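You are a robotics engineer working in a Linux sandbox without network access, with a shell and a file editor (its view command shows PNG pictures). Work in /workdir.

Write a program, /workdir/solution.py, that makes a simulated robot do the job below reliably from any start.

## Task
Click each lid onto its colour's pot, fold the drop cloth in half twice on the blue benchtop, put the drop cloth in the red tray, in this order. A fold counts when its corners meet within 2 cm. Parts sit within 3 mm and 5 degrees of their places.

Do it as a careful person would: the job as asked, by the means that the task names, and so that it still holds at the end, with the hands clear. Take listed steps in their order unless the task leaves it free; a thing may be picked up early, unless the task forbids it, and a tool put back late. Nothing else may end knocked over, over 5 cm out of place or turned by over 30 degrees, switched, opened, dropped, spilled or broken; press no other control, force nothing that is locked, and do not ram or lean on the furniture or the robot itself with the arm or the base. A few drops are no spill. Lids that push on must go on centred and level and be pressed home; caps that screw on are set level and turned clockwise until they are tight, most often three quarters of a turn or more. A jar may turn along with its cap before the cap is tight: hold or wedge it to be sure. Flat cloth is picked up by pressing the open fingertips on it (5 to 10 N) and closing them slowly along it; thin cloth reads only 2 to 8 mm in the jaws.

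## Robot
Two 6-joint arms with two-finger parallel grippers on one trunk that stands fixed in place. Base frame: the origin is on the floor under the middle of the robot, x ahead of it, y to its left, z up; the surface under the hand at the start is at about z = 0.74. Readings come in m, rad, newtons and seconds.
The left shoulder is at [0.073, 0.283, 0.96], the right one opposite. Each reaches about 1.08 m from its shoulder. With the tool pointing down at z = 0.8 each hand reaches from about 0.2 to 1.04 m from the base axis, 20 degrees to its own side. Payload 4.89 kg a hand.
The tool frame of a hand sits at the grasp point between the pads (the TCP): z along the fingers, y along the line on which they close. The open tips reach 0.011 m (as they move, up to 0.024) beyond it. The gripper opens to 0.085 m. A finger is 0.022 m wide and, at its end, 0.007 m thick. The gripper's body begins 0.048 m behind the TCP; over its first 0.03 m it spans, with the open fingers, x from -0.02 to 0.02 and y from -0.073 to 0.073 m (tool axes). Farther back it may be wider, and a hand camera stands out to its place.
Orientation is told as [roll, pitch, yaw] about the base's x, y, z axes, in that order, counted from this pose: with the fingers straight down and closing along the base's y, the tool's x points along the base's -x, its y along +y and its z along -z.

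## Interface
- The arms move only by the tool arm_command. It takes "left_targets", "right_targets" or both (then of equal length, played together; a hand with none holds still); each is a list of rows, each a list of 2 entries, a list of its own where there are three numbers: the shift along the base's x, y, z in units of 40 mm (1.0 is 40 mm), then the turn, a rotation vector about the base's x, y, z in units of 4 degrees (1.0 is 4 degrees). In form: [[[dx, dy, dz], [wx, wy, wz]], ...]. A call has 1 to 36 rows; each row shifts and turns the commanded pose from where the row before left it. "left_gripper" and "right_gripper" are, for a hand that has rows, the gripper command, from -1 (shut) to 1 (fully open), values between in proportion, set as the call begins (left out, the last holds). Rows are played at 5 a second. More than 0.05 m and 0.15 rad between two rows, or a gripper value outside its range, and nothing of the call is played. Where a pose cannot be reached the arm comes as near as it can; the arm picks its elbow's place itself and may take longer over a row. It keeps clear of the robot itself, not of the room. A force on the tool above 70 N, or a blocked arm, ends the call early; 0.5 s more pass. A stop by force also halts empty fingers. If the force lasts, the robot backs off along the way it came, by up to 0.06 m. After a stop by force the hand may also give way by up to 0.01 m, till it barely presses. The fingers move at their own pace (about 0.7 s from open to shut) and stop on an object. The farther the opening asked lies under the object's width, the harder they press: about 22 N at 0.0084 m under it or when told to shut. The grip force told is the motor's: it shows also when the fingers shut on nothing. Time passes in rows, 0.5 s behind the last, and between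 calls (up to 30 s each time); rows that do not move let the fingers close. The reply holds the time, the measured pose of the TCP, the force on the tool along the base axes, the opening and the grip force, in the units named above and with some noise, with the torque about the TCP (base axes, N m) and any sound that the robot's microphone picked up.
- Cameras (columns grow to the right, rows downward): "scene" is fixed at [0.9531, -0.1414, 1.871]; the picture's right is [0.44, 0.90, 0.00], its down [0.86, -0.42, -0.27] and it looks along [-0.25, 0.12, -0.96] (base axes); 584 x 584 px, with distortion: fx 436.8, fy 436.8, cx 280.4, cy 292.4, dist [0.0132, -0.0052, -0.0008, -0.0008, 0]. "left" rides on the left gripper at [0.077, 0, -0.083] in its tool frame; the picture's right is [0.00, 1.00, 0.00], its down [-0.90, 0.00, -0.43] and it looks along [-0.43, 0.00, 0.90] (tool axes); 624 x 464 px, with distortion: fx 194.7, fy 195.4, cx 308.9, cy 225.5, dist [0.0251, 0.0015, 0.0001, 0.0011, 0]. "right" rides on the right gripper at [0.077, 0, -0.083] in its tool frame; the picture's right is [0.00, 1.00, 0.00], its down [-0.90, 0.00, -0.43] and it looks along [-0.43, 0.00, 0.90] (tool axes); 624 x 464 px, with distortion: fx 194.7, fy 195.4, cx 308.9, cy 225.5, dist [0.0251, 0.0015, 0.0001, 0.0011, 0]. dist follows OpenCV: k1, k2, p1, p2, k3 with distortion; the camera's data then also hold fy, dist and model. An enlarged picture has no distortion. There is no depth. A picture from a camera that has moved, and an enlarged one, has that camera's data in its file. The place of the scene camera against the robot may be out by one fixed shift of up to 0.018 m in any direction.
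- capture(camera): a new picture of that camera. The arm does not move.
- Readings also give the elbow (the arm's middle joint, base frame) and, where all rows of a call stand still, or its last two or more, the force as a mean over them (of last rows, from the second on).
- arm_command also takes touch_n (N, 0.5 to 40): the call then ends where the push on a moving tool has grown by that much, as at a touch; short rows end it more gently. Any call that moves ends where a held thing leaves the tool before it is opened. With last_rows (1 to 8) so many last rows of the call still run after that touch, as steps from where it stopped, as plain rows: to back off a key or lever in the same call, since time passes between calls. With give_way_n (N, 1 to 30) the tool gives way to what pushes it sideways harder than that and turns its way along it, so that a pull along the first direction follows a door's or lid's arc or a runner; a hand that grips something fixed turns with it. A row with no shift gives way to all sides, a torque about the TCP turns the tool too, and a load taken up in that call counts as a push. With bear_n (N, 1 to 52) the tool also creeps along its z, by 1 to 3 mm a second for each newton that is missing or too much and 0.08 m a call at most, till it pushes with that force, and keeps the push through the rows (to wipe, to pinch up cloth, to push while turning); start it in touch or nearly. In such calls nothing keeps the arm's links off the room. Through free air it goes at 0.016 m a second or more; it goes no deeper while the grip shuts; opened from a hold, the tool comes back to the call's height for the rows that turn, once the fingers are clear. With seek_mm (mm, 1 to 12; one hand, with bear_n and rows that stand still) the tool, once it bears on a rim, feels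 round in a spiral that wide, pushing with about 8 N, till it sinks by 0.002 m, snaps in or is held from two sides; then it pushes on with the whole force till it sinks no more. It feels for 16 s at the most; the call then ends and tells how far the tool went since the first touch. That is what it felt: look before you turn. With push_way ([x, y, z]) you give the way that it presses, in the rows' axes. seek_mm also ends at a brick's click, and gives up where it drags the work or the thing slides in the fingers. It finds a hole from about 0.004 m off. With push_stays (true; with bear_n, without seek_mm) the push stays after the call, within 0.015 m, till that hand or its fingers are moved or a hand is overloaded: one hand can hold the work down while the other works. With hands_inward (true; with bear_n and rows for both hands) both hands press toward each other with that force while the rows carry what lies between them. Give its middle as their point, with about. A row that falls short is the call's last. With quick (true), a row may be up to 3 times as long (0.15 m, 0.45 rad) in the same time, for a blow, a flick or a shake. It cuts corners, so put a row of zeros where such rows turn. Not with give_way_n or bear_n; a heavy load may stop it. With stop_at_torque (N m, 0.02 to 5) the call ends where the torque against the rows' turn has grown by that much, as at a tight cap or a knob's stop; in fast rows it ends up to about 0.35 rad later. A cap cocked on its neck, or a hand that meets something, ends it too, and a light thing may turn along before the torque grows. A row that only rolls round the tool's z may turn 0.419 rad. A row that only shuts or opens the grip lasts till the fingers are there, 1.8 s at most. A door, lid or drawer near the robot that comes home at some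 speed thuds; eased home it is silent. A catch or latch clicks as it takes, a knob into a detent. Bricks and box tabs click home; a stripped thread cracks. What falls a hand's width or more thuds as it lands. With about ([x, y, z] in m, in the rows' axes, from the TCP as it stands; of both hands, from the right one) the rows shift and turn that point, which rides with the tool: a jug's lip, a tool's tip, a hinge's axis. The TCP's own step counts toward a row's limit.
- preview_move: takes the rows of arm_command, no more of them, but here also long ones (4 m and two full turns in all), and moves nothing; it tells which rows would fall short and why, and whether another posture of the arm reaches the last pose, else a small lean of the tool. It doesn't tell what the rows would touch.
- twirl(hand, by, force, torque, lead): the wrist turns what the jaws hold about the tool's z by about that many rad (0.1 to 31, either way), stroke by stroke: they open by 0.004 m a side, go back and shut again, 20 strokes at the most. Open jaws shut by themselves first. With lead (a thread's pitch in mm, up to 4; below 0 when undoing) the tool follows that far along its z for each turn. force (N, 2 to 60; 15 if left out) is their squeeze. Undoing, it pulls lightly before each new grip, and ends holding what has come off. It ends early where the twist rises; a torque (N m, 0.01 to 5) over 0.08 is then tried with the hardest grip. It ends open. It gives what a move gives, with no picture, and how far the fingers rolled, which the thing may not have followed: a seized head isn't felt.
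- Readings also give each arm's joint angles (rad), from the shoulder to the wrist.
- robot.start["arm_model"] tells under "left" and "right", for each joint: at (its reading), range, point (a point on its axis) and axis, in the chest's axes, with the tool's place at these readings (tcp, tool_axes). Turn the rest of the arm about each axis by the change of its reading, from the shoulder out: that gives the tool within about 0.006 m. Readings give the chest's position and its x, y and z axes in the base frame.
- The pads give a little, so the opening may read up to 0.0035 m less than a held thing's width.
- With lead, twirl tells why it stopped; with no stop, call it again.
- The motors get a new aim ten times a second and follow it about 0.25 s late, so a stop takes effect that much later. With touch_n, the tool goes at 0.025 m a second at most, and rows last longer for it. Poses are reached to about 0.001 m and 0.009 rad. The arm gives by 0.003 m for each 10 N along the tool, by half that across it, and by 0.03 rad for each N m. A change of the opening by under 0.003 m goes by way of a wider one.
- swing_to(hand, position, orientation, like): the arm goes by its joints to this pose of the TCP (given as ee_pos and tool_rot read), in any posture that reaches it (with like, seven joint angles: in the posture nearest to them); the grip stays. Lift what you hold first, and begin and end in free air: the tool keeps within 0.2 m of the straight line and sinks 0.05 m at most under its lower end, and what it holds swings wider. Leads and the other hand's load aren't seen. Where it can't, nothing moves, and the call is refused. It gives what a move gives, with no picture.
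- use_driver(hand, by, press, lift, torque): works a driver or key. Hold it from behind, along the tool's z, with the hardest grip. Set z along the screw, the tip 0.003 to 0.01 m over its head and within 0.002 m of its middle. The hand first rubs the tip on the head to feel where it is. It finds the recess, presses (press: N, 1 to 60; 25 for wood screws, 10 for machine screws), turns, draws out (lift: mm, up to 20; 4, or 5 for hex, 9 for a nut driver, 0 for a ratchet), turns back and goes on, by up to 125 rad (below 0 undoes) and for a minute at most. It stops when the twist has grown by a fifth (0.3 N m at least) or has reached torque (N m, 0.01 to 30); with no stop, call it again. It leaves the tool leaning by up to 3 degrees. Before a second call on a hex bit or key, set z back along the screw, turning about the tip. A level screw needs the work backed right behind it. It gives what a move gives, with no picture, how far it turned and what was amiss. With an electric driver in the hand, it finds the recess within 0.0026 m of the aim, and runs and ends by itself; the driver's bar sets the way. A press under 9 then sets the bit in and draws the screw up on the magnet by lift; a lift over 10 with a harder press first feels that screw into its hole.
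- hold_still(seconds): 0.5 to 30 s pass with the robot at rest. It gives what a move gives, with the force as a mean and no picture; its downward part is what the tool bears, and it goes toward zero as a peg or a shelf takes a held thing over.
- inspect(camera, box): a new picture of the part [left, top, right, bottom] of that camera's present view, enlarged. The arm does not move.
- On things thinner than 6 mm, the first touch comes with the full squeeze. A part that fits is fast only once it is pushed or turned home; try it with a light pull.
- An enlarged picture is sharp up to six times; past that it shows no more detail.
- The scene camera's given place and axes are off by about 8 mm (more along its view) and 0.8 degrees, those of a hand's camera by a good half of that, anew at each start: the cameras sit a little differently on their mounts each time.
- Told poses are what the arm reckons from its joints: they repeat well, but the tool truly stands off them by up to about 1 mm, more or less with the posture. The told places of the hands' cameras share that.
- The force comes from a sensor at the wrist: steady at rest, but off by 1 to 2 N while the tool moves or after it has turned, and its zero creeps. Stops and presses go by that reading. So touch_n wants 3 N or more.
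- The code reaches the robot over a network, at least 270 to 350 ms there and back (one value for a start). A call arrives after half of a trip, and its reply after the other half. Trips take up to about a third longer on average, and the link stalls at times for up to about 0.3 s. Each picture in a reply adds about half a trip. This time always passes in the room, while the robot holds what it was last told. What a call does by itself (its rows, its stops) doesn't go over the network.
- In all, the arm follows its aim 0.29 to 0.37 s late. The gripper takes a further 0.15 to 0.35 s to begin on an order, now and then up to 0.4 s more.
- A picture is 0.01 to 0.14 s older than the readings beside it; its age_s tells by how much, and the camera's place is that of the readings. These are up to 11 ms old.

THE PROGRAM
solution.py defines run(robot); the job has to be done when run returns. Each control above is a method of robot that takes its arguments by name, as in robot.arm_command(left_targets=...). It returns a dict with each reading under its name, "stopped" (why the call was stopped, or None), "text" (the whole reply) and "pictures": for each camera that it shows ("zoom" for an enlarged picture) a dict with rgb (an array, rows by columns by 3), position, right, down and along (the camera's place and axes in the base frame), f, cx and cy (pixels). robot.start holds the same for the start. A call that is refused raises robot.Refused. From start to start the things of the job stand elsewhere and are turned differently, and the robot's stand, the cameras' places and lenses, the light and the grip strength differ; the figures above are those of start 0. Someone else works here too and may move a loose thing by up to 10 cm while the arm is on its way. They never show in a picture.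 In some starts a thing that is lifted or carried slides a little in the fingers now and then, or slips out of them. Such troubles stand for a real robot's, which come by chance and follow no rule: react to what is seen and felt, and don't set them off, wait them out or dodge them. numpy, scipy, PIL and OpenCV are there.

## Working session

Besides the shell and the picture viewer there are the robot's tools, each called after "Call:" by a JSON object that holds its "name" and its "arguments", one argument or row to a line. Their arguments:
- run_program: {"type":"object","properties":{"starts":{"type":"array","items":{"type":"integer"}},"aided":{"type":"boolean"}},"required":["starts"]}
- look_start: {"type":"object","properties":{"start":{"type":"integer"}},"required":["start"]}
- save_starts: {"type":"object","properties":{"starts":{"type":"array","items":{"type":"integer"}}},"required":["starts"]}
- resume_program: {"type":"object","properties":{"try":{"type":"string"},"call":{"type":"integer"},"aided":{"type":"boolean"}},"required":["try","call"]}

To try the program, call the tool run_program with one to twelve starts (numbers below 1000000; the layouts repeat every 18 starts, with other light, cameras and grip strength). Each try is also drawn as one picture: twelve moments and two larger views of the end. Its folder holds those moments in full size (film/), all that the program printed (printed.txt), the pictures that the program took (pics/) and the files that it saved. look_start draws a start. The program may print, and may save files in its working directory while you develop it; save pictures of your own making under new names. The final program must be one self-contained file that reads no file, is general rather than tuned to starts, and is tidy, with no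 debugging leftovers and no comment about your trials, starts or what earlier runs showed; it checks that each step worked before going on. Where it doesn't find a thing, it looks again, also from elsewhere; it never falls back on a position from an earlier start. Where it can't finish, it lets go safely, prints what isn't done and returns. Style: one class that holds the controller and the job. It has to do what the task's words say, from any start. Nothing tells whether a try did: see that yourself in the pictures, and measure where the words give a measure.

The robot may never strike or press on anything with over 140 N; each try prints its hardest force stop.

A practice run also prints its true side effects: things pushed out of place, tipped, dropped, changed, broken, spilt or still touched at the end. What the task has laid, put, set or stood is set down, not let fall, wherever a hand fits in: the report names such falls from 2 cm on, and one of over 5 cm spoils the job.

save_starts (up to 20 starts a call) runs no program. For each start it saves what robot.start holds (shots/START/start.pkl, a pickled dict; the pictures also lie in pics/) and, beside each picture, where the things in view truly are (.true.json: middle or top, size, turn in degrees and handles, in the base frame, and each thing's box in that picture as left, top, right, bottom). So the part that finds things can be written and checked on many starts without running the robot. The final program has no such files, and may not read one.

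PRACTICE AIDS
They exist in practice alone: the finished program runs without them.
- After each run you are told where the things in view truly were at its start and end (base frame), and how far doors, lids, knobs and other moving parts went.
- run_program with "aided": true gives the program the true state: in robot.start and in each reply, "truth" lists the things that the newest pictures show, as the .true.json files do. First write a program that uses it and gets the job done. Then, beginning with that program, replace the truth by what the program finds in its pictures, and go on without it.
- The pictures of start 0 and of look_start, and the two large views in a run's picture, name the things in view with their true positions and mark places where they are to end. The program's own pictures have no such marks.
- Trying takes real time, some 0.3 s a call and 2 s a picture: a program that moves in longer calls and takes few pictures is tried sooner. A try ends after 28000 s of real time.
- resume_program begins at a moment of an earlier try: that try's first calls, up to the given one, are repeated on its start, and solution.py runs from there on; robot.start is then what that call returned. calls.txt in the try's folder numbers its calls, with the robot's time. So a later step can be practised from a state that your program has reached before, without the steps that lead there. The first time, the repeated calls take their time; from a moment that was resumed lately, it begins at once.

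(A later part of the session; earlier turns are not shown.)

```bash
cd /workdir && ./mk && wc -l solution.py && sed -n 1,420p solution.py
```

```text
1070 solution.py
1070 solution.py
"""Click the lids onto their pots, fold the drop cloth twice and lay it in the red tray."""
import cv2
import numpy as np
from scipy import ndimage
from scipy.optimize import least_squares, minimize
from scipy.spatial.transform import Rotation

X, Y, Z = np.eye(3)
SIDE = {"left": 1, "right": -1}
HANDS = tuple(SIDE)
STEPS = ("click the lids on", "fold the cloth", "fold it a second time", "put it in the tray")

# Sizes of the things and of the hand (m).
BENCH = 0.74
CLOTH_TOP = BENCH + 0.0015
LID_RADIUS, LID_HEIGHT = 0.020, 0.012
PAINT_RADIUS, POT_HEIGHT, POT_BASE = 0.0133, 0.0363, 0.006
SEAT = 0.028                                # a closed lid stands this much higher than a loose one
CLOTH_SIZE = (0.3, 0.4)
FOLDED_BREADTH, FOLDED_LENGTH = 0.152, 0.2
FOUR_LAYERS = 0.0035                        # the least that the twice folded cloth reads in the jaws
TRAY_SIZE, TRAY_HEIGHT, TRAY_FLOOR = (0.28, 0.21), 0.03, 0.004
TIP = 0.0243                                # shut fingertips beyond the TCP
CAMERA = np.array([0.077, 0.0, -0.083])     # hand camera in the tool frame
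BENCH_COLOUR = np.array([92, 122, 156])     # in white light

# Parts of a hand camera's picture that are enlarged.
WIDE = [104, 0, 520, 310]
CLOSE = [162, 70, 462, 294]


def unit(vector):
    return vector / np.linalg.norm(vector)


def level(point, z=BENCH):
    return np.array([point[0], point[1], z])


def turn(axis, degrees):
    return Rotation.from_rotvec(np.radians(degrees) * axis).as_matrix()


def heading(vector):
    return np.degrees(np.arctan2(vector[1], vector[0]))


def outside(corners, point):
    """How far a point lies outside an outline on the bench; negative within it."""
    return -cv2.pointPolygonTest(corners[:, :2].astype(np.float32), (float(point[0]), float(point[1])), True)


def alike(hue, other):
    return np.linalg.norm(hue - other) < 0.24


def attitude(yaw=0.0, lean=0.0):
    """Tool axes with the fingers pointing down, leant forward and then turned about the vertical."""
    return turn(Z, yaw) @ turn(Y, -lean) @ np.diag([-1.0, 1.0, -1.0])


class Job:
    """The controller and the job. A pose is (place of the shut fingertips, tool axes)."""

    def __init__(self, robot):
        self.robot = robot
        self.reply = robot.start
        self.aim = {hand: self.pose(hand) for hand in HANDS}
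        self.mount_error = {camera: np.zeros(6) for camera in ("scene",) + HANDS}
        self.bench = self.cloth = self.tray = None      # corners: near right, near left, far left, far right
        self.pots = []
        self.to_do = STEPS

    # ------------------------------------------------------------------ moving

    def pose(self, hand):
        axes = Rotation.from_euler("xyz", self.reply[hand + "_tool_rot"]).as_matrix() @ attitude()
        return np.array(self.reply[hand + "_ee_pos"]) + TIP * axes[:, 2], axes

    def opening(self, hand):
        return self.reply[hand + "_opening"]

    @staticmethod
    def change(start, end):
        """The TCP's shift (m) and turn (rad) from one pose to another."""
        return (end[0] - start[0] - TIP * (end[1][:, 2] - start[1][:, 2]),
                Rotation.from_matrix(end[1] @ start[1].T).as_rotvec())

    def row(self, start, end):
        shift, twist = self.change(start, end)
        return [(shift / 0.04).tolist(), (np.degrees(twist) / 4).tolist()]

    def stands_at(self, hand, pose):
        shift, twist = self.change(self.pose(hand), pose)
        return np.linalg.norm(shift) < 0.002 and np.linalg.norm(twist) < 0.02

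    def play(self, paths, opening=None, **options):
        """Plays an equally long list of poses for each hand. False if the robot cut it short."""
        for first in range(0, max(map(len, paths.values())), 36):
            call = dict(options)
            for hand, path in paths.items():
                poses = [self.aim[hand]] + path[first:first + 36]
                call[hand + "_targets"] = [self.row(*pair) for pair in zip(poses, poses[1:])]
                if opening is not None:
                    call[hand + "_gripper"] = float(opening / 0.0425 - 1)
            self.reply = self.robot.arm_command(**call)
            cut = bool(self.reply["stopped"]) or "out of reach" in self.reply["text"]
            for hand, path in paths.items():
                last = path[first:first + 36][-1]
                self.aim[hand] = last if not cut and self.stands_at(hand, last) else self.pose(hand)
            if cut:
                return False
        return True

    def move(self, *waypoints, opening=None, step=0.04, rest=0, **options):
        """Goes straight from waypoint to waypoint (each a pose by hand), at most a step in each row."""
        paths = {hand: [self.aim[hand]] for hand in waypoints[0]}
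        for waypoint in waypoints:
            changes = {hand: self.change(path[-1], waypoint[hand]) for hand, path in paths.items()}
            rows = 1 + int(max(max(np.linalg.norm(shift) / step, np.linalg.norm(twist) / 0.13)
                               for shift, twist in changes.values()))
            for hand, path in paths.items():
                place, axes = path[-1]
                path += [(place + part * (waypoint[hand][0] - place),
                          Rotation.from_rotvec(part * changes[hand][1]).as_matrix() @ axes)
                         for part in np.arange(1, rows + 1) / rows]
        return self.play({hand: path[1:] + path[-1:] * rest for hand, path in paths.items()}, opening, **options)

    def shifted(self, hands, shift):
        return {hand: (self.aim[hand][0] + shift, self.aim[hand][1]) for hand in hands}

    def travel(self, poses, opening=None):
        """Moves through free air, above everything on the bench, and comes to rest."""
        def raised(some):
            return {hand: (level(some[hand][0], max(some[hand][0][2], BENCH + 0.06)), some[hand][1]) for hand in poses}

        arrived = self.move(raised(self.aim), raised(poses), poses, opening=opening, rest=1)
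        if arrived and not all(self.stands_at(hand, pose) for hand, pose in poses.items()):
            arrived = self.move(poses, rest=1)
        return arrived

    def park(self, *hands):
        """Takes the hands out of the scene camera's view of the bench."""
        poses = {hand: (np.array([0.42, 0.55 * SIDE[hand], 1.0]), attitude()) for hand in hands}
        poses = {hand: pose for hand, pose in poses.items() if not self.stands_at(hand, pose)}
        if poses:
            self.travel(poses)

    def reaches(self, hand, pose):
        """Whether the arm gets there with a little to spare."""
        farther = pose[0] + 0.012 * X, pose[1]
        reply = self.robot.preview_move(**{hand + "_targets": [self.row(self.aim[hand], farther)]})
        return hand + " hand would fall short" not in reply["text"]

    def first_in_reach(self, hand, pose_for, choices):
        """The first of the choices whose pose the arm reaches, else the last."""
        return next((choice for choice in choices[:-1] if self.reaches(hand, pose_for(choice))), choices[-1])

    def hand_for(self, pose):
        """The right hand if it gets there, else the left. The other one makes room."""
        self.park("left")
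        if self.reaches("right", pose):
            return "right"
        self.park("right")
        return "left"

    # ------------------------------------------------------------------ pictures

    def look(self, camera, part=None):
        if part is None:
            return self.prepare(camera, self.robot.capture(camera=camera)["pictures"][camera])
        return self.prepare(camera, self.robot.inspect(camera=camera, box=part)["pictures"]["zoom"])

    def look_from_above(self, middle, half):
        """The scene camera's enlarged picture of a square of the bench."""
        whole = dict(self.robot.start["pictures"]["scene"], camera="scene", mount=np.eye(3))
        columns, rows = self.project(whole, self.grid(level(middle), half, half, half))
        size = np.array(np.shape(whole["rgb"])[1::-1])
        first = np.clip([columns.min(), rows.min()], 0, size - 100)
        last = np.clip([columns.max(), rows.max()], 100, size)
        return self.look("scene", [int(side) for side in (*first, *last)])

    def look_by_hand(self, hand, target, distance, yaw=0.0):
        """Brings the hand's camera before the target, with the fingers shut and out of the way."""
        def pose(lean):
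            axes = attitude(yaw, lean)
            return level(target) - distance * attitude(yaw, lean + 8)[:, 2] + axes @ (TIP * Z - CAMERA), axes

        self.travel({hand: pose(self.first_in_reach(hand, pose, (12, 22, 32)))}, 0.0)
        return self.look(hand, WIDE)

    def prepare(self, camera, picture):
        """Adds what later steps need: the mount's axes and log colours relative to the bench's."""
        log = np.log(cv2.GaussianBlur(np.asarray(picture["rgb"], np.float32), (0, 0), 0.6) + 8)
        some = cv2.blur(log, (3, 3))[::3, ::3].reshape(-1, 3)
        blueness = some[:, 2] - some[:, 0]
        counts, steps = np.histogram(blueness, np.arange(0, 0.75, 0.02), weights=np.exp(8 * blueness.clip(0, 0.3)))
        commonest = steps[np.argmax(ndimage.gaussian_filter1d(counts, 1))] + 0.01
        apart = np.abs(blueness - commonest)
        bench = np.median(some[apart <= apart.min() + 0.04], axis=0)
        mount = self.pose(camera)[1] if camera in HANDS else np.eye(3)
        return dict(picture, camera=camera, mount=mount, tone=log - bench)

    def viewpoint(self, picture):
        """The camera's place and axes (as rows), with the error of its mount taken out."""
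        shift, twist = self.mount_error[picture["camera"]].reshape(2, 3) @ picture["mount"].T
        axes = np.array([picture["right"], picture["down"], picture["along"]])
        return picture["position"] + shift, Rotation.from_rotvec(twist).apply(axes)

    def project(self, picture, points):
        eye, axes = self.viewpoint(picture)
        local = (points - eye) @ axes.T
        depth = np.maximum(local[..., 2], 1e-3)
        x, y = np.clip(local[..., 0] / depth, -4, 4), np.clip(local[..., 1] / depth, -4, 4)
        k1, k2, p1, p2, k3 = picture.get("dist", np.zeros(5))
        r2 = x * x + y * y
        radial = 1 + r2 * (k1 + r2 * (k2 + r2 * k3))
        x, y = (x * radial + 2 * p1 * x * y + p2 * (r2 + 2 * x * x),
                y * radial + 2 * p2 * x * y + p1 * (r2 + 2 * y * y))
        return picture["cx"] + picture["f"] * x, picture["cy"] + picture.get("fy", picture["f"]) * y

    def tones(self, picture, points):
        """The colours seen at a two-dimensional array of points; NaN outside the picture."""
        columns, rows = self.project(picture, points)
        return cv2.remap(picture["tone"], columns.astype(np.float32), rows.astype(np.float32),
                         cv2.INTER_LINEAR, borderValue=(np.nan,) * 3)

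    @staticmethod
    def grid(middle, half_u, half_v, step, u=X):
        """A level array of points: rows advance along u, columns to its left."""
        along, across = (step * np.arange(-round(half / step), round(half / step) + 1) for half in (half_u, half_v))
        return middle + along[:, None, None] * u + across[None, :, None] * np.cross(Z, u)

    def fit_mounts(self, pictures, middle):
        """Finds the mount errors at which all pictures agree on where the cloth's paint spots lie."""
        step, patch, search = 0.001, 18, 40
        points = self.grid(level(middle, CLOTH_TOP), 0.19, 0.24, step)
        flats = [cv2.GaussianBlur(np.nan_to_num(self.tones(p, points)), (0, 0), 1.2) for p in pictures]
        border = patch + search
        inner = flats[0].mean(axis=2)[border:-border, border:-border]
        features = cv2.goodFeaturesToTrack(inner, 60, 0.01, 22, blockSize=15)
        if features is None:
            return False
        sightings = []
        for spot, (j, i) in enumerate(features[:, 0].astype(int) + border):
            template = flats[0][i - patch:i + patch + 1, j - patch:j + patch + 1]
            for index, flat in enumerate(flats):
                match = cv2.matchTemplate(flat[i - border:i + border + 1, j - border:j + border + 1],
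                                          template, cv2.TM_CCOEFF_NORMED)
                if match.max() > 0.9:
                    sightings.append((spot, index, points[i, j] + step * level(self.summit(match) - search, 0)))
        spots, indices, places = map(np.array, zip(*sightings))
        cameras = list(self.mount_error)
        owner = np.array([cameras.index(pictures[k]["camera"]) for k in indices])
        mounts = np.array([pictures[k]["mount"] for k in indices])
        eyes = np.array([pictures[k]["position"] for k in indices])
        usual = np.outer([1.0, 0.6, 0.6], [0.01] * 3 + [0.012] * 3)

        def disagreement(scaled):
            errors = (scaled.reshape(3, 6) * usual)[owner]
            origins = eyes + np.einsum("nij,nj->ni", mounts, errors[:, :3])
            rays = Rotation.from_rotvec(np.einsum("nij,nj->ni", mounts, errors[:, 3:])).apply(places - eyes)
            hits = (origins + rays * ((CLOTH_TOP - origins[:, 2]) / rays[:, 2])[:, None])[:, :2]
            means = np.column_stack([np.bincount(spots, c) / np.bincount(spots) for c in hits.T])
            return np.r_[(hits - means[spots]).ravel() / 0.0005, scaled]

        rough = least_squares(disagreement, np.zeros(18), loss="soft_l1")
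        fine = least_squares(disagreement, rough.x, loss="cauchy")
        self.mount_error = dict(zip(cameras, fine.x.reshape(3, 6) * usual))
        agreeing = np.linalg.norm(fine.fun[:-18].reshape(-1, 2), axis=1) < 2
        return np.bincount(indices[agreeing], minlength=len(pictures)).min() >= 8

    @staticmethod
    def summit(score):
        """The row and column of the highest score, to a fraction of a cell."""
        i, j = np.clip(np.unravel_index(np.argmax(score), score.shape), 1, np.array(score.shape) - 2)
        lines = np.array([score[i - 1:i + 2, j], score[i, j - 1:j + 2]])
        bend = np.maximum(2 * lines[:, 1] - lines[:, 0] - lines[:, 2], 1e-9)
        return np.array([i, j]) + np.clip((lines[:, 2] - lines[:, 0]) / (2 * bend), -1, 1)

    # ------------------------------------------------------------------ finding lids and pots

    @staticmethod
    def unshaded(tone):
        """A colour with its brightness played down, so that shade counts for little."""
        return tone - 0.7 * tone.mean(axis=-1, keepdims=True)

    @staticmethod
    def hue(tone):
        """A unit vector for a strong colour and about zero for black, whatever the sheen on it."""
        colour = np.exp(tone) * BENCH_COLOUR
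        chroma = colour - colour.mean()
        return chroma / max(np.linalg.norm(chroma), 40)

    def circles(self, picture, middle, half, radius):
        """Rough middles of round outlines of this radius, at the height of the given middle."""
        step = 0.0015
        points = self.grid(middle, half, half, step)
        flat = cv2.GaussianBlur(np.nan_to_num(self.unshaded(self.tones(picture, points))), (0, 0), 0.8)
        du, dv = np.gradient(flat, axis=(0, 1))
        uu, vv, uv = (du * du).sum(axis=2), (dv * dv).sum(axis=2), (du * dv).sum(axis=2)
        offsets = self.grid(np.zeros(3), radius + 0.004, radius + 0.004, step)
        ring = np.exp(-((np.linalg.norm(offsets, axis=2) - radius) / step) ** 2)
        angle = 2 * np.arctan2(offsets[..., 1], offsets[..., 0])
        score = sum(cv2.filter2D(part / (uu + vv + 0.002), -1, ring * wave(angle) / ring.sum())
                    for part, wave in ((uu - vv, np.cos), (2 * uv, np.sin)))
        peaks = (score > 0.4) & (score == ndimage.maximum_filter(score, round(2 * radius / step)))
        return points[peaks][np.argsort(-score[peaks])]

    def fit_disc(self, picture, top, radius, height=0.0):
        """Fits the outline of a standing cylinder of one colour: (middle of its top, colour, share seen)."""
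        angles = np.radians(np.arange(0, 360, 5))
        normals = np.column_stack([np.cos(angles), np.sin(angles), 0 * angles])
        eye = self.viewpoint(picture)[0]
        for span in (0.005, 0.0025):
            inside = np.nan_to_num(self.tones(picture, top + normals[:, None] * np.linspace(0.2, 0.75, 6)[:, None] * radius))
            tone = np.median(inside, axis=(0, 1))
            facing = normals @ (eye - top) > radius
            radii = radius + span * np.linspace(-1.5, 1.5, 31)
            rays = (top - height * facing[:, None] * Z)[:, None] + normals[:, None] * radii[:, None]
            change = np.nan_to_num(self.unshaded(self.tones(picture, rays) - tone))
            ground = change[np.arange(len(rays)), 18 + np.linalg.norm(change[:, 18:], axis=2).argmax(axis=1)]
            beyond = np.clip(np.einsum("nrc,nc->nr", change, ground) / ((ground ** 2).sum(axis=1)[:, None] + 0.01), 0, 1)
            rise = ndimage.gaussian_filter1d(beyond, 1.5, axis=1, order=1).clip(0)
            shifts = self.grid(np.zeros(3), span, span, span / 10)
            score = sum(np.interp(radius + shifts @ normal, radii, row) for normal, row in zip(normals, rise))
            top = top + level(self.summit(score) - 10, 0) * span / 10
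        edged = np.mean(beyond[:, 15:24].max(axis=1) - beyond[:, :8].max(axis=1) > 0.5)
        even = np.mean(np.linalg.norm((np.exp(inside) - np.exp(tone)) * BENCH_COLOUR, axis=2) < 25)
        return top, self.hue(tone), edged * even

    # ------------------------------------------------------------------ finding bench, cloth and tray

    def surfaces(self, picture, points):
        """Masks that tell what is seen at the points."""
        tone = cv2.GaussianBlur(self.tones(picture, points), (3, 3), 0)
        light, warm, red = tone.mean(axis=2), tone[..., 0] - tone[..., 2], tone[..., 0] - tone[..., 1]
        tinge = red - 0.52 * warm               # zero from the bench's blue through its glare to white
        bench = (np.abs(tinge) < 0.06) & (warm > -0.15) & (warm < 0.38) & (light > -0.9)
        tray = (red > 0.85) & (red > 0.72 * warm) & (light < 0.25)
        cream = (light > 0.05) & (warm > 0.47) & (tinge < -0.02) & (np.abs(red - 0.31) < 0.17)
        paint = (light > -0.3) & (np.abs(tinge) > 0.06) | (light > 0.1) & (warm > 0.64)
        return {"bench": bench, "tray": tray, "cream": cream, "cloth": cream | paint & ~tray}

    @staticmethod
    def box(mask, points, least_area):
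        """The rectangle round a mask's main parts (near right, near left, far left, far right), or None."""
        labels, count = ndimage.label(ndimage.binary_opening(mask, np.ones((3, 3))))
        areas = np.bincount(labels.ravel())[1:] * np.sum((points[1, 0] - points[0, 0]) ** 2)
        if count == 0 or areas.max() < least_area:
            return None
        kept = points[np.isin(labels, 1 + np.flatnonzero(areas > 0.15 * areas.max()))]
        corners = cv2.boxPoints(cv2.minAreaRect(kept[:, :2].astype(np.float32)))
        order = np.argsort([-heading(c) for c in corners - corners.mean(axis=0)])
        corners = np.array([level(c) for c in corners[order]])
        return np.roll(corners, -np.argmax([unit(side)[1] for side in np.roll(corners, -1, axis=0) - corners]), axis=0)

    @staticmethod
    def frame(corners):
        """A four-sided outline's forward and leftward axes, its depth and its width."""
        across = corners[1] + corners[2] - corners[0] - corners[3]
        u = np.cross(unit(across), Z)
        return u, unit(across), (corners[2] + corners[3] - corners[0] - corners[1]) @ u / 2, np.linalg.norm(across) / 2

    def cloth_corner(self, picture, corner, way_a, way_b, span=0.015):
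        """A corner from the two edges that run away from it along the given ways, or None."""
        for inward, along in ((way_a, way_b), (way_b, way_a), (way_a, way_b)):
            points = self.grid(level(corner, CLOTH_TOP) + 0.04 * along, span + 0.005, 0.03, 0.001, -inward)
            share = self.surfaces(picture, points)["cloth"].mean(axis=1)
            edge = int(np.argmax(np.cumsum(share - 0.4)))
            if not 2 < edge < len(share) - 3:
                return None
            corner = corner - inward * 0.001 * (edge + 1 - len(share) // 2)
        return corner

    def find_bench(self, picture):
        """The corners of as much as is in view of the bench, which the robot faces squarely."""
        points = self.grid(level([1.0, 0.0]), 0.7, 1.1, 0.004)
        blue = self.surfaces(picture, points)["bench"]
        if blue.mean() < 0.05:
            return None
        rows, columns = (np.flatnonzero(count > 0.3 * count.max())[[0, -1]] for count in (blue.sum(axis=1), blue.sum(axis=0)))
        return points[rows[[0, 0, 1, 1]], columns[[0, 1, 1, 0]]]

    def find_front(self, picture, y):
        """Sets the bench's front edge exactly, from a near picture of it."""
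        points = self.grid(level([self.bench[0, 0], y]), 0.03, 0.2, 0.001)
        share = self.surfaces(picture, points)["bench"].mean(axis=1)
        if share.max() > 0.1 > 2 * share.min():
            self.bench[:2, 0] = points[np.argmax(share > share.max() / 2), 0, 0]

    def find_cloth(self, picture):
        """The corners of the cloth, open or folded, if all of it is in view."""
        points = self.bench_grid(CLOTH_TOP, 0.1)
        corners = self.box(self.surfaces(picture, points)["cream"], points, 0.008)
        if corners is None or not self.in_view(picture, corners):
            return None
        fine = [self.cloth_corner(picture, c, unit(corners[k - 1] - c), unit(corners[k - 3] - c))
                for k, c in enumerate(corners)]
        return np.array([c if f is None else f for c, f in zip(corners, fine)])

    def find_tray(self, picture):
        """The tray's corners. What looks red both at its foot and at its rim is its footprint."""
        foot, rim = self.bench_grid(BENCH + 0.004, 0.35), self.bench_grid(BENCH + TRAY_HEIGHT, 0.35)
        corners = self.box(self.surfaces(picture, foot)["tray"] & self.surfaces(picture, rim)["tray"], foot, 0.006)
        if corners is None or np.abs(np.sort(self.frame(corners)[2:]) - np.sort(TRAY_SIZE)).max() > 0.02:
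            return None
        return corners

    def bench_grid(self, z, beyond_ends):
        u, _, depth, width = self.frame(self.bench)
        return self.grid(level(self.bench.mean(axis=0), z), depth / 2 + 0.05, width / 2 + beyond_ends, 0.002, u)

    def in_view(self, picture, corners):
        middle = corners.mean(axis=0)
        return bool(np.isfinite(self.tones(picture, middle + 1.02 * (corners - middle)[None])).all())

    # ------------------------------------------------------------------ getting to know the bench

    def search(self, find, what, hand, guess):
```

```bash
cd /workdir && sed -n 420,760p solution.py
```

```text
    def search(self, find, what, hand, guess):
        """Looks where a thing should be, then from above, then along the bench."""
        if guess is not None:
            found = find(self.look_by_hand(hand, guess.mean(axis=0), 0.36))
            if found is not None:
                return found
        self.park(*HANDS)
        found = find(self.look("scene"))
        for y in (-0.5, -0.25, 0.0, 0.25):
            if found is None:
                found = find(self.look_by_hand(hand, [0.8, y], 0.42, 60 * (y - 0.4 * SIDE[hand])))
        if found is None:
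            raise RuntimeError(f"{what} is nowhere to be seen")
        return found

    def survey(self):
        """Finds bench, cloth and tray, and sets the three cameras right against the cloth's pattern."""
        self.bench = self.search(self.find_bench, "the bench", "right", None)
        self.cloth = self.search(self.find_cloth, "the cloth", "right", None)
        for _ in range(2):
            self.mount_error = {camera: np.zeros(6) for camera in self.mount_error}
            middle = self.cloth.mean(axis=0)
            self.park(*HANDS)
            pictures = [self.look_from_above(middle, 0.25)]
            for hand, side in SIDE.items():
                pictures += [self.look_by_hand(hand, middle - 0.02 * X + 0.07 * side * Y, distance, side * yaw)
                             for distance, yaw in ((0.27, 50), (0.17, -10), (0.27, -70))]
                self.park(hand)
            if self.fit_mounts(pictures, middle):
                self.bench = self.search(self.find_bench, "the bench", "right", None)
                self.tray = self.search(self.find_tray, "the tray", "right", None)
                self.bench[[0, 3], 1] = min(self.bench[0, 1], *self.tray[:, 1])
                self.cloth = self.search(self.find_cloth, "the cloth", "right", None)
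                return
            self.cloth = self.search(self.find_cloth, "the cloth", "right", None)
        raise RuntimeError("the cameras do not agree on where the cloth lies")

    # ------------------------------------------------------------------ lids

    def discs(self, views, z, radius, height, least):
        """The round things of one kind in pictures of squares of the bench, the clearest first."""
        fits = [self.fit_disc(picture, rough, radius, height)
                for picture, middle in views for rough in self.circles(picture, level(middle, z), 0.28, radius)]
        found = []
        for place, hue, share in sorted(fits, key=lambda fit: -fit[2]):
            if share > least and all(np.linalg.norm(place - other["place"]) > 0.03 for other in found):
                found.append({"place": place, "hue": hue, "share": share})
        return found

    def disc_near(self, picture, thing, radius, height):
        """The exact place of a lid or pot if it is still about where it was, else None."""
        for rough in self.circles(picture, thing["place"], 0.05, radius):
            place, hue, share = self.fit_disc(picture, rough, radius, height)
            if share > 0.55 and alike(hue, thing["hue"]) and np.linalg.norm(place - thing["place"]) < 0.025:
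                return place
        return None

    def find_lids_and_pots(self, by_hand):
        """Brings the list of pots up to date and returns the lids that lie loose."""
        squares = [self.bench[0] + part * (self.bench[1] - self.bench[0]) + 0.24 * X for part in (0.8, 0.5)]
        if by_hand:
            views = [(self.look_by_hand("left", middle - 0.05 * X, 0.42), middle) for middle in squares]
        else:
            self.park(*HANDS)
            views = [(self.look_from_above(middle, 0.28), middle) for middle in squares]
        for seen in self.discs(views, BENCH + POT_HEIGHT, PAINT_RADIUS, 0.0, 0.7)[::-1]:
            if outside(self.cloth, seen["place"]) > 0:
                pot = self.pot_for(seen)
                if pot is None:
                    self.pots.append(dict(seen, closed=False))
                elif seen["share"] > 0.85 or not pot["closed"]:
                    pot.update(place=seen["place"], closed=False)
        return [lid for lid in self.discs(views, BENCH + LID_HEIGHT, LID_RADIUS, LID_HEIGHT, 0.45)
                if not any(alike(lid["hue"], pot["hue"]) if pot["closed"]
                           else np.linalg.norm(level(lid["place"]) - level(pot["place"])) < 0.03 for pot in self.pots)]

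    def pot_for(self, thing):
        return next((pot for pot in self.pots if alike(pot["hue"], thing["hue"])), None)

    def free_yaw(self, place, others):
        """The turn of the hand at which the open fingers keep clear of cloth, pots and other lids."""
        def merit(yaw):
            fingers = [level(place) + turn(Z, yaw) @ [x, y, 0] for x in (-0.013, 0, 0.011) for y in (-0.036, 0.036)]
            rooms = [outside(self.cloth, finger) for finger in fingers]
            for things, radius in ((others, LID_RADIUS + 0.003), (self.pots, 0.045)):
                rooms += [np.linalg.norm(finger - level(thing["place"])) - radius for finger in fingers for thing in things]
            return min(*rooms, 0.012) - abs(yaw) * 3e-5

        return max(range(-90, 91, 10), key=merit)

    def close_pot(self, lid, pot, others):
        """Takes the lid to its pot and presses it on. False if things were not as seen or it did not click."""
        hand, yaw = "left", self.free_yaw(lid["place"], others)
        beyond = pot["place"] + 0.033 * X
        lean = self.first_in_reach(hand, lambda lean: (beyond + 0.02 * Z, attitude(0, lean)), (12, 18, 24, 30))

        def at(place, rise, yaw=0.0):
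            """The pose that holds a lid level over this place, risen so far from the bench."""
            return {hand: (level(place, BENCH + 0.0005 + 0.011 * np.sin(np.radians(lean)) + rise), attitude(yaw, lean))}

        if not self.travel(at(lid["place"], 0.056, yaw), 0.054):
            return False
        home = self.disc_near(self.look(hand, CLOSE), lid, LID_RADIUS, LID_HEIGHT)
        if home is None:
            return False
        self.move(at(home, 0.03, yaw), step=0.015)
        if not self.move(at(home, 0.0, yaw), step=0.005, rest=1, touch_n=8):
            return False
        self.move(at(home, 0.0, yaw), opening=0.025)
        if not self.holds_lid(hand):
            self.move(self.shifted([hand], 0), opening=0.054)
            return False
        self.move(at(home, 0.046, yaw), at(beyond, 0.046), step=0.03, rest=1)
        mouth = self.disc_near(self.look(hand, CLOSE), pot, PAINT_RADIUS, 0.0) if self.holds_lid(hand) else None
        if mouth is not None:
            self.move(at(mouth, 0.045), step=0.02, rest=1)
            pot.update(place=mouth, closed=self.holds_lid(hand) and self.press_home(hand, at(mouth, SEAT - 0.008)))
        if not pot["closed"] and self.holds_lid(hand):
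            self.move(at(self.aim[hand][0], 0.048), step=0.02)
            self.move(at(home, 0.046, yaw), at(home, 0.025, yaw), step=0.03)
            self.move(at(home, 0.0, yaw), step=0.003, touch_n=4)
        slipped = not (pot["closed"] or self.holds_lid(hand))
        self.move(self.shifted([hand], 0), opening=0.049)
        self.move(self.shifted([hand], 0.035 * Z), step=0.02)
        if slipped:
            print("Looking again, since a lid slipped out of the fingers.")
            self.retrieve(pot, self.aim[hand][0])
        return pot["closed"]

    def holds_lid(self, hand):
        return abs(self.opening(hand) - 2 * LID_RADIUS) < 0.004

    def press_home(self, hand, below):
        """Touches down and presses. True if the lid clicked."""
        for step, force in ((0.002, 4), (0.001, 15)):
            self.move(below, step=step, touch_n=force)
            if "snap" in self.reply["text"]:
                return True
        return False

    def close_pots(self):
        fruitless = 0
        while fruitless < 6:
            lids = self.find_lids_and_pots(by_hand=fruitless % 3 == 2)
            if self.pots and all(pot["closed"] for pot in self.pots) and (not lids or fruitless > 2):
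                return
            fruitless += 1
            while lids:
                lid = lids.pop(0)
                pot = self.pot_for(lid)
                if pot is not None and not pot["closed"] and self.close_pot(lid, pot, lids):
                    fruitless = 0
            if fruitless in (2, 4):
                for pot in [pot for pot in self.pots if not pot["closed"]]:
                    self.retrieve(pot, pot["place"])
        raise RuntimeError("a lid or its pot was not found, or the lid would not click on")

    # ------------------------------------------------------------------ a lid that has slipped out

    def silhouette(self, picture, middle, axes, height):
        """The outline in a picture of a cylinder as wide as a lid."""
        angles = np.radians(np.arange(0, 360, 6))
        rims = np.column_stack([np.cos(angles), np.sin(angles), np.resize([-0.5, 0.5], len(angles))])
        pixels = self.project(picture, middle + rims * [LID_RADIUS + 0.0007, LID_RADIUS + 0.0007, height + 0.0014] @ axes.T)
        return cv2.convexHull(np.column_stack(pixels).astype(np.float32))[:, 0]

    def signs_of(self, picture, own_pot):
        """For each pixel: 1 where it shows this pot's lid, -1 where not, near 0 where a pot may hide or mimic it."""
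        colour = np.exp(picture["tone"]) * BENCH_COLOUR
        light = colour.mean(axis=2, keepdims=True)
        hue = (colour - light) / np.maximum(np.linalg.norm(colour - light, axis=2, keepdims=True), 0.5 * light + 10)
        rivals = [0.65 * self.hue(np.zeros(3))] + [pot["hue"] for pot in self.pots if pot is not own_pot]
        own = np.argmin([np.linalg.norm(hue - some, axis=2) for some in [own_pot["hue"]] + rivals], axis=0) == 0
        if np.linalg.norm(own_pot["hue"]) < 0.6:
            own &= light[..., 0] < 100
        signs = np.where(own, 1.0, -1.0)
        for pot in self.pots:
            outline = self.silhouette(picture, level(pot["place"], BENCH + 0.023), np.eye(3), 0.034)
            covered = cv2.fillConvexPoly(np.zeros(own.shape, np.uint8), outline.round().astype(np.int32), 1) > 0
            signs[covered & (~own | (pot is own_pot))] = -0.1
        return signs

    def likeliest(self, pictures, pot, near, half):
        """The rough place of this pot's lid, however it lies."""
        points = self.grid(level(near, BENCH + 0.018), half, half, 0.002)
        votes = sum(np.nan_to_num(self.tones(dict(picture, tone=self.signs_of(picture, pot)), points)).clip(0)
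                    for picture in pictures)
        lid_sized = cv2.GaussianBlur(votes, (0, 0), 5) - cv2.GaussianBlur(votes, (0, 0), 15)
        votes = lid_sized - 0.5 * np.linalg.norm(points - near, axis=2)
        ranked = points.reshape(-1, 3)[np.argsort(-votes, axis=None)]
        return next(place for place in ranked if outside(self.cloth, place) > 0 > outside(self.bench, place) + 0.01)

    def fit_lid(self, pictures, pot, near):
        """The middle and the upward axis of this pot's lid, which rests on the bench or the pots' base, or None."""
        sums = [np.cumsum(cv2.GaussianBlur(self.signs_of(picture, pot), (0, 0), 1.5), axis=1) for picture in pictures]
        near = self.likeliest(pictures, pot, near, 0.1)

        def lying(guess):
            axes = Rotation.from_rotvec(level(guess[3:], 0)).as_matrix()
            height = LID_RADIUS * np.linalg.norm(axes[:2, 2]) + LID_HEIGHT / 2 * abs(axes[2, 2])
            return level(near + 0.02 * guess[:3], BENCH + POT_BASE * (1 + np.sin(3 * guess[2])) / 2 + height), axes

        def misfit(guess):
            area = 0.0
            for picture, row_sums in zip(pictures, sums):
                outline = self.silhouette(picture, *lying(guess), LID_HEIGHT)
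                rises = (np.roll(outline[:, 1], -1) - np.roll(outline[:, 1], 1)) / 2
                pixel = np.linalg.norm(near - picture["position"]) / picture["f"]
                area += ndimage.map_coordinates(row_sums, outline.T[::-1], order=1, mode="nearest") @ rises * pixel ** 2
            return -area / len(pictures) / (np.pi * LID_RADIUS ** 2)

        guesses = [np.zeros(5)] + [np.r_[0, 0, 0, 1.1 * turn(Z, yaw)[:2, 0]] for yaw in range(0, 360, 45)]
        best = min((minimize(misfit, guess, method="Nelder-Mead", tol=0.01,
                             options={"initial_simplex": guess + 0.3 * np.eye(6, 5)}) for guess in guesses),
                   key=lambda fit: fit.fun)
        middle, axes = lying(best.x)
        return (middle, axes[:, 2] * np.sign(axes[2, 2])) if best.fun < -0.15 else None

    def free_spot(self, lids):
        """A clear place before the pots that both hands reach."""
        def merit(spot):
            rooms = [np.linalg.norm(spot - level(lid["place"])) - LID_RADIUS for lid in lids]
            return min(*rooms, outside(self.cloth, spot), 0.05) - 0.03 * spot[1]

        middle = level([self.bench[0, 0] + 0.12, np.mean([pot["place"][1] for pot in self.pots])])
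        return max(self.grid(middle, 0.04, 0.16, 0.01).reshape(-1, 3), key=merit)

    def lay_flat(self, middle, axis, spot):
        """Takes a lid that stands on edge by its top, which clears the pots, and tips it over on the spot."""
        hand, yaw = "left", heading(axis) % 180 - 90
        top = middle + 0.016 * unit(Z - axis[2] * axis)
        top[2] = BENCH + max((0.041 if pot["closed"] else 0.0372 for pot in self.pots
                              if np.linalg.norm(pot["place"] - top) < 0.046), default=0.031)
        lean = self.first_in_reach(hand, lambda lean: (top + 0.04 * Z, turn(Y, -lean) @ attitude(yaw)), (0, 10, 20))
        axes = turn(Y, -lean) @ attitude(yaw)
        self.travel({hand: (top + 0.02 * Z, axes)}, 0.034)
        self.move({hand: (top, axes)}, step=0.004, rest=1, touch_n=5)
        self.move(self.shifted([hand], 0), opening=0.004)
        self.move(self.shifted([hand], 0.042 * Z), step=0.01)
        if self.opening(hand) > 0.007:
            self.move({hand: (spot - 0.02 * Y + 0.082 * Z, attitude())}, step=0.02)
            self.move({hand: (spot + 0.045 * Z, turn(X, -40) @ attitude())}, step=0.02, rest=1)
            self.move(self.shifted([hand], -0.013 * Z), step=0.003, touch_n=4)
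        self.move(self.shifted([hand], 0), opening=0.026)
        self.move(self.shifted([hand], 0.015 * Y), self.shifted([hand], 0.02 * Y + 0.05 * Z), step=0.01)

    def lift_off(self, middle, yaw, spot):
        """Takes a lid that leans on something by its sides and sets it down on the spot."""
        hand = "left"

        def at(place, height):
            return {hand: (level(place, BENCH + height), attitude(yaw))}

        self.move(self.shifted([hand], 0.04 * Z), step=0.02)
        self.travel(at(middle, 0.05), 0.049)
        self.move(at(middle, POT_BASE), step=0.004, touch_n=5)
        if self.aim[hand][0][2] < BENCH + 0.02:
            self.move(self.shifted([hand], 0.001 * Z), opening=0.03)
        if self.holds_lid(hand):
            self.move(at(middle, 0.052), at(spot, 0.052), at(spot, 0.02), step=0.015, rest=1)
            self.move(at(spot, 0.0), step=0.003, touch_n=4)
        self.move(self.shifted([hand], 0), opening=0.049)

    def set_right(self, middle, axis, spot, others):
        """Feels how the lid lies. True if flat and right way up. Else it is lifted off what it leans on or,
        with its hollow up, taken to the spot on spread fingers and turned over."""
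        hand = "left"
        lean = self.first_in_reach(hand, lambda lean: (middle + 0.05 * Z, attitude(0, lean)), (0, 10, 20))
        heel = 0.011 * np.sin(np.radians(lean))

        def at(place, height):
            return {hand: (level(place, BENCH + heel + height), attitude(0, lean))}

        self.travel(at(middle, 0.045), 0.0)
        self.move(at(middle, -0.002), step=0.003, touch_n=4)
        felt = self.aim[hand][0][2] - heel - BENCH
        if felt > LID_HEIGHT + 0.002:
            self.lift_off(middle, self.free_yaw(middle, others + [{"place": middle - 0.07 * axis}]), spot)
            return False
        if felt > min(middle[2] - BENCH, LID_HEIGHT - 0.002):
            return True
        self.move(self.shifted([hand], 0.0015 * Z), opening=0.032, rest=8)
        for pot in 3 * self.pots:                           # edge away from the pots before lifting
            away = level(middle - pot["place"], 0)
            middle = middle + unit(away) * max(0, (0.044 if pot["closed"] else 0.041) - np.linalg.norm(away)) / 2
        self.move(at(middle, 0.014), at(middle, 0.047), at(spot, 0.047), at(spot, 0.015), step=0.008, rest=1)
        self.move(at(spot, 0.002), step=0.003, touch_n=4)
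        self.move(self.shifted([hand], 0), opening=0.004)
        self.turn_over(spot)
        return False

    def turn_over(self, place):
        """Rolls an upturned lid over in two quarter turns. Between them it stands on edge within the open fingers."""
        hand, flat, on_edge = "left", LID_HEIGHT / 2, LID_RADIUS

        def at(roll, turned, height):
            """The pose that holds the level lid by the fingers' lower corners, turned about the lid's middle."""
            axes = turn(X, roll) @ attitude(90)
            tip = axes @ [-0.011 * np.sign(roll), 0, 0.001] - 0.005 * Z
            return {hand: (level(place, BENCH + height) + turn(X, turned) @ tip, turn(X, turned) @ axes)}

        if not (self.travel(at(-55, 0, 0.03), 0.054) and self.move(at(-55, 0, flat), step=0.005, touch_n=8)):
            return
        for roll, turned, before, after in ((-55, 0, flat, on_edge), (35, -90, on_edge, flat)):
            self.move(at(roll, turned, before), rest=1)
            self.move(at(roll, turned, before), opening=0.03)
            if self.holds_lid(hand):
                self.move(at(roll, turned, 0.028), at(roll, turned + 90, 0.028), step=0.01, rest=2)
                self.move(at(roll, turned + 90, after), step=0.003, touch_n=4)
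            self.move(self.shifted([hand], 0), opening=0.05)

    def retrieve(self, pot, near):
        """Finds this pot's lid however it lies and, where need be, lays it flat and right way up."""
        for _ in range(5):
            others = [lid for lid in self.find_lids_and_pots(by_hand=False) if self.pot_for(lid) is not pot]
            near = self.likeliest([self.look_from_above(near, 0.35)], pot, near, 0.35)
            found = self.fit_lid([self.look_by_hand("left", near, 0.19, yaw) for yaw in (70, 0, -70)], pot, near)
            if found is None:
                return
            (middle, axis), spot = found, self.free_spot(others)
            if axis[2] < 0.7:
                self.lay_flat(middle, axis, spot)
            elif self.set_right(middle, axis, spot, others):
                return

    # ------------------------------------------------------------------ handling cloth

    def holds_cloth(self, *hands):
        return all(self.opening(hand) > 0.001 for hand in hands)

    @staticmethod
    def over(poses, opening, height):
        """The poses at which the lowest edges of the open fingertips stand this high over the bench."""
        short = TIP - np.interp(opening, (0.021, 0.042, 0.051, 0.064, 0.085), (0.0245, 0.0225, 0.021, 0.0182, 0.011))
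        return {hand: (level(place, BENCH + height - short + 0.011 * abs(axes[2, 0])), axes)
                for hand, (place, axes) in poses.items()}

    def hover(self, poses, opening):
        if not self.travel(self.over(poses, opening, 0.045), opening):
            raise RuntimeError("the cloth is out of reach")
```

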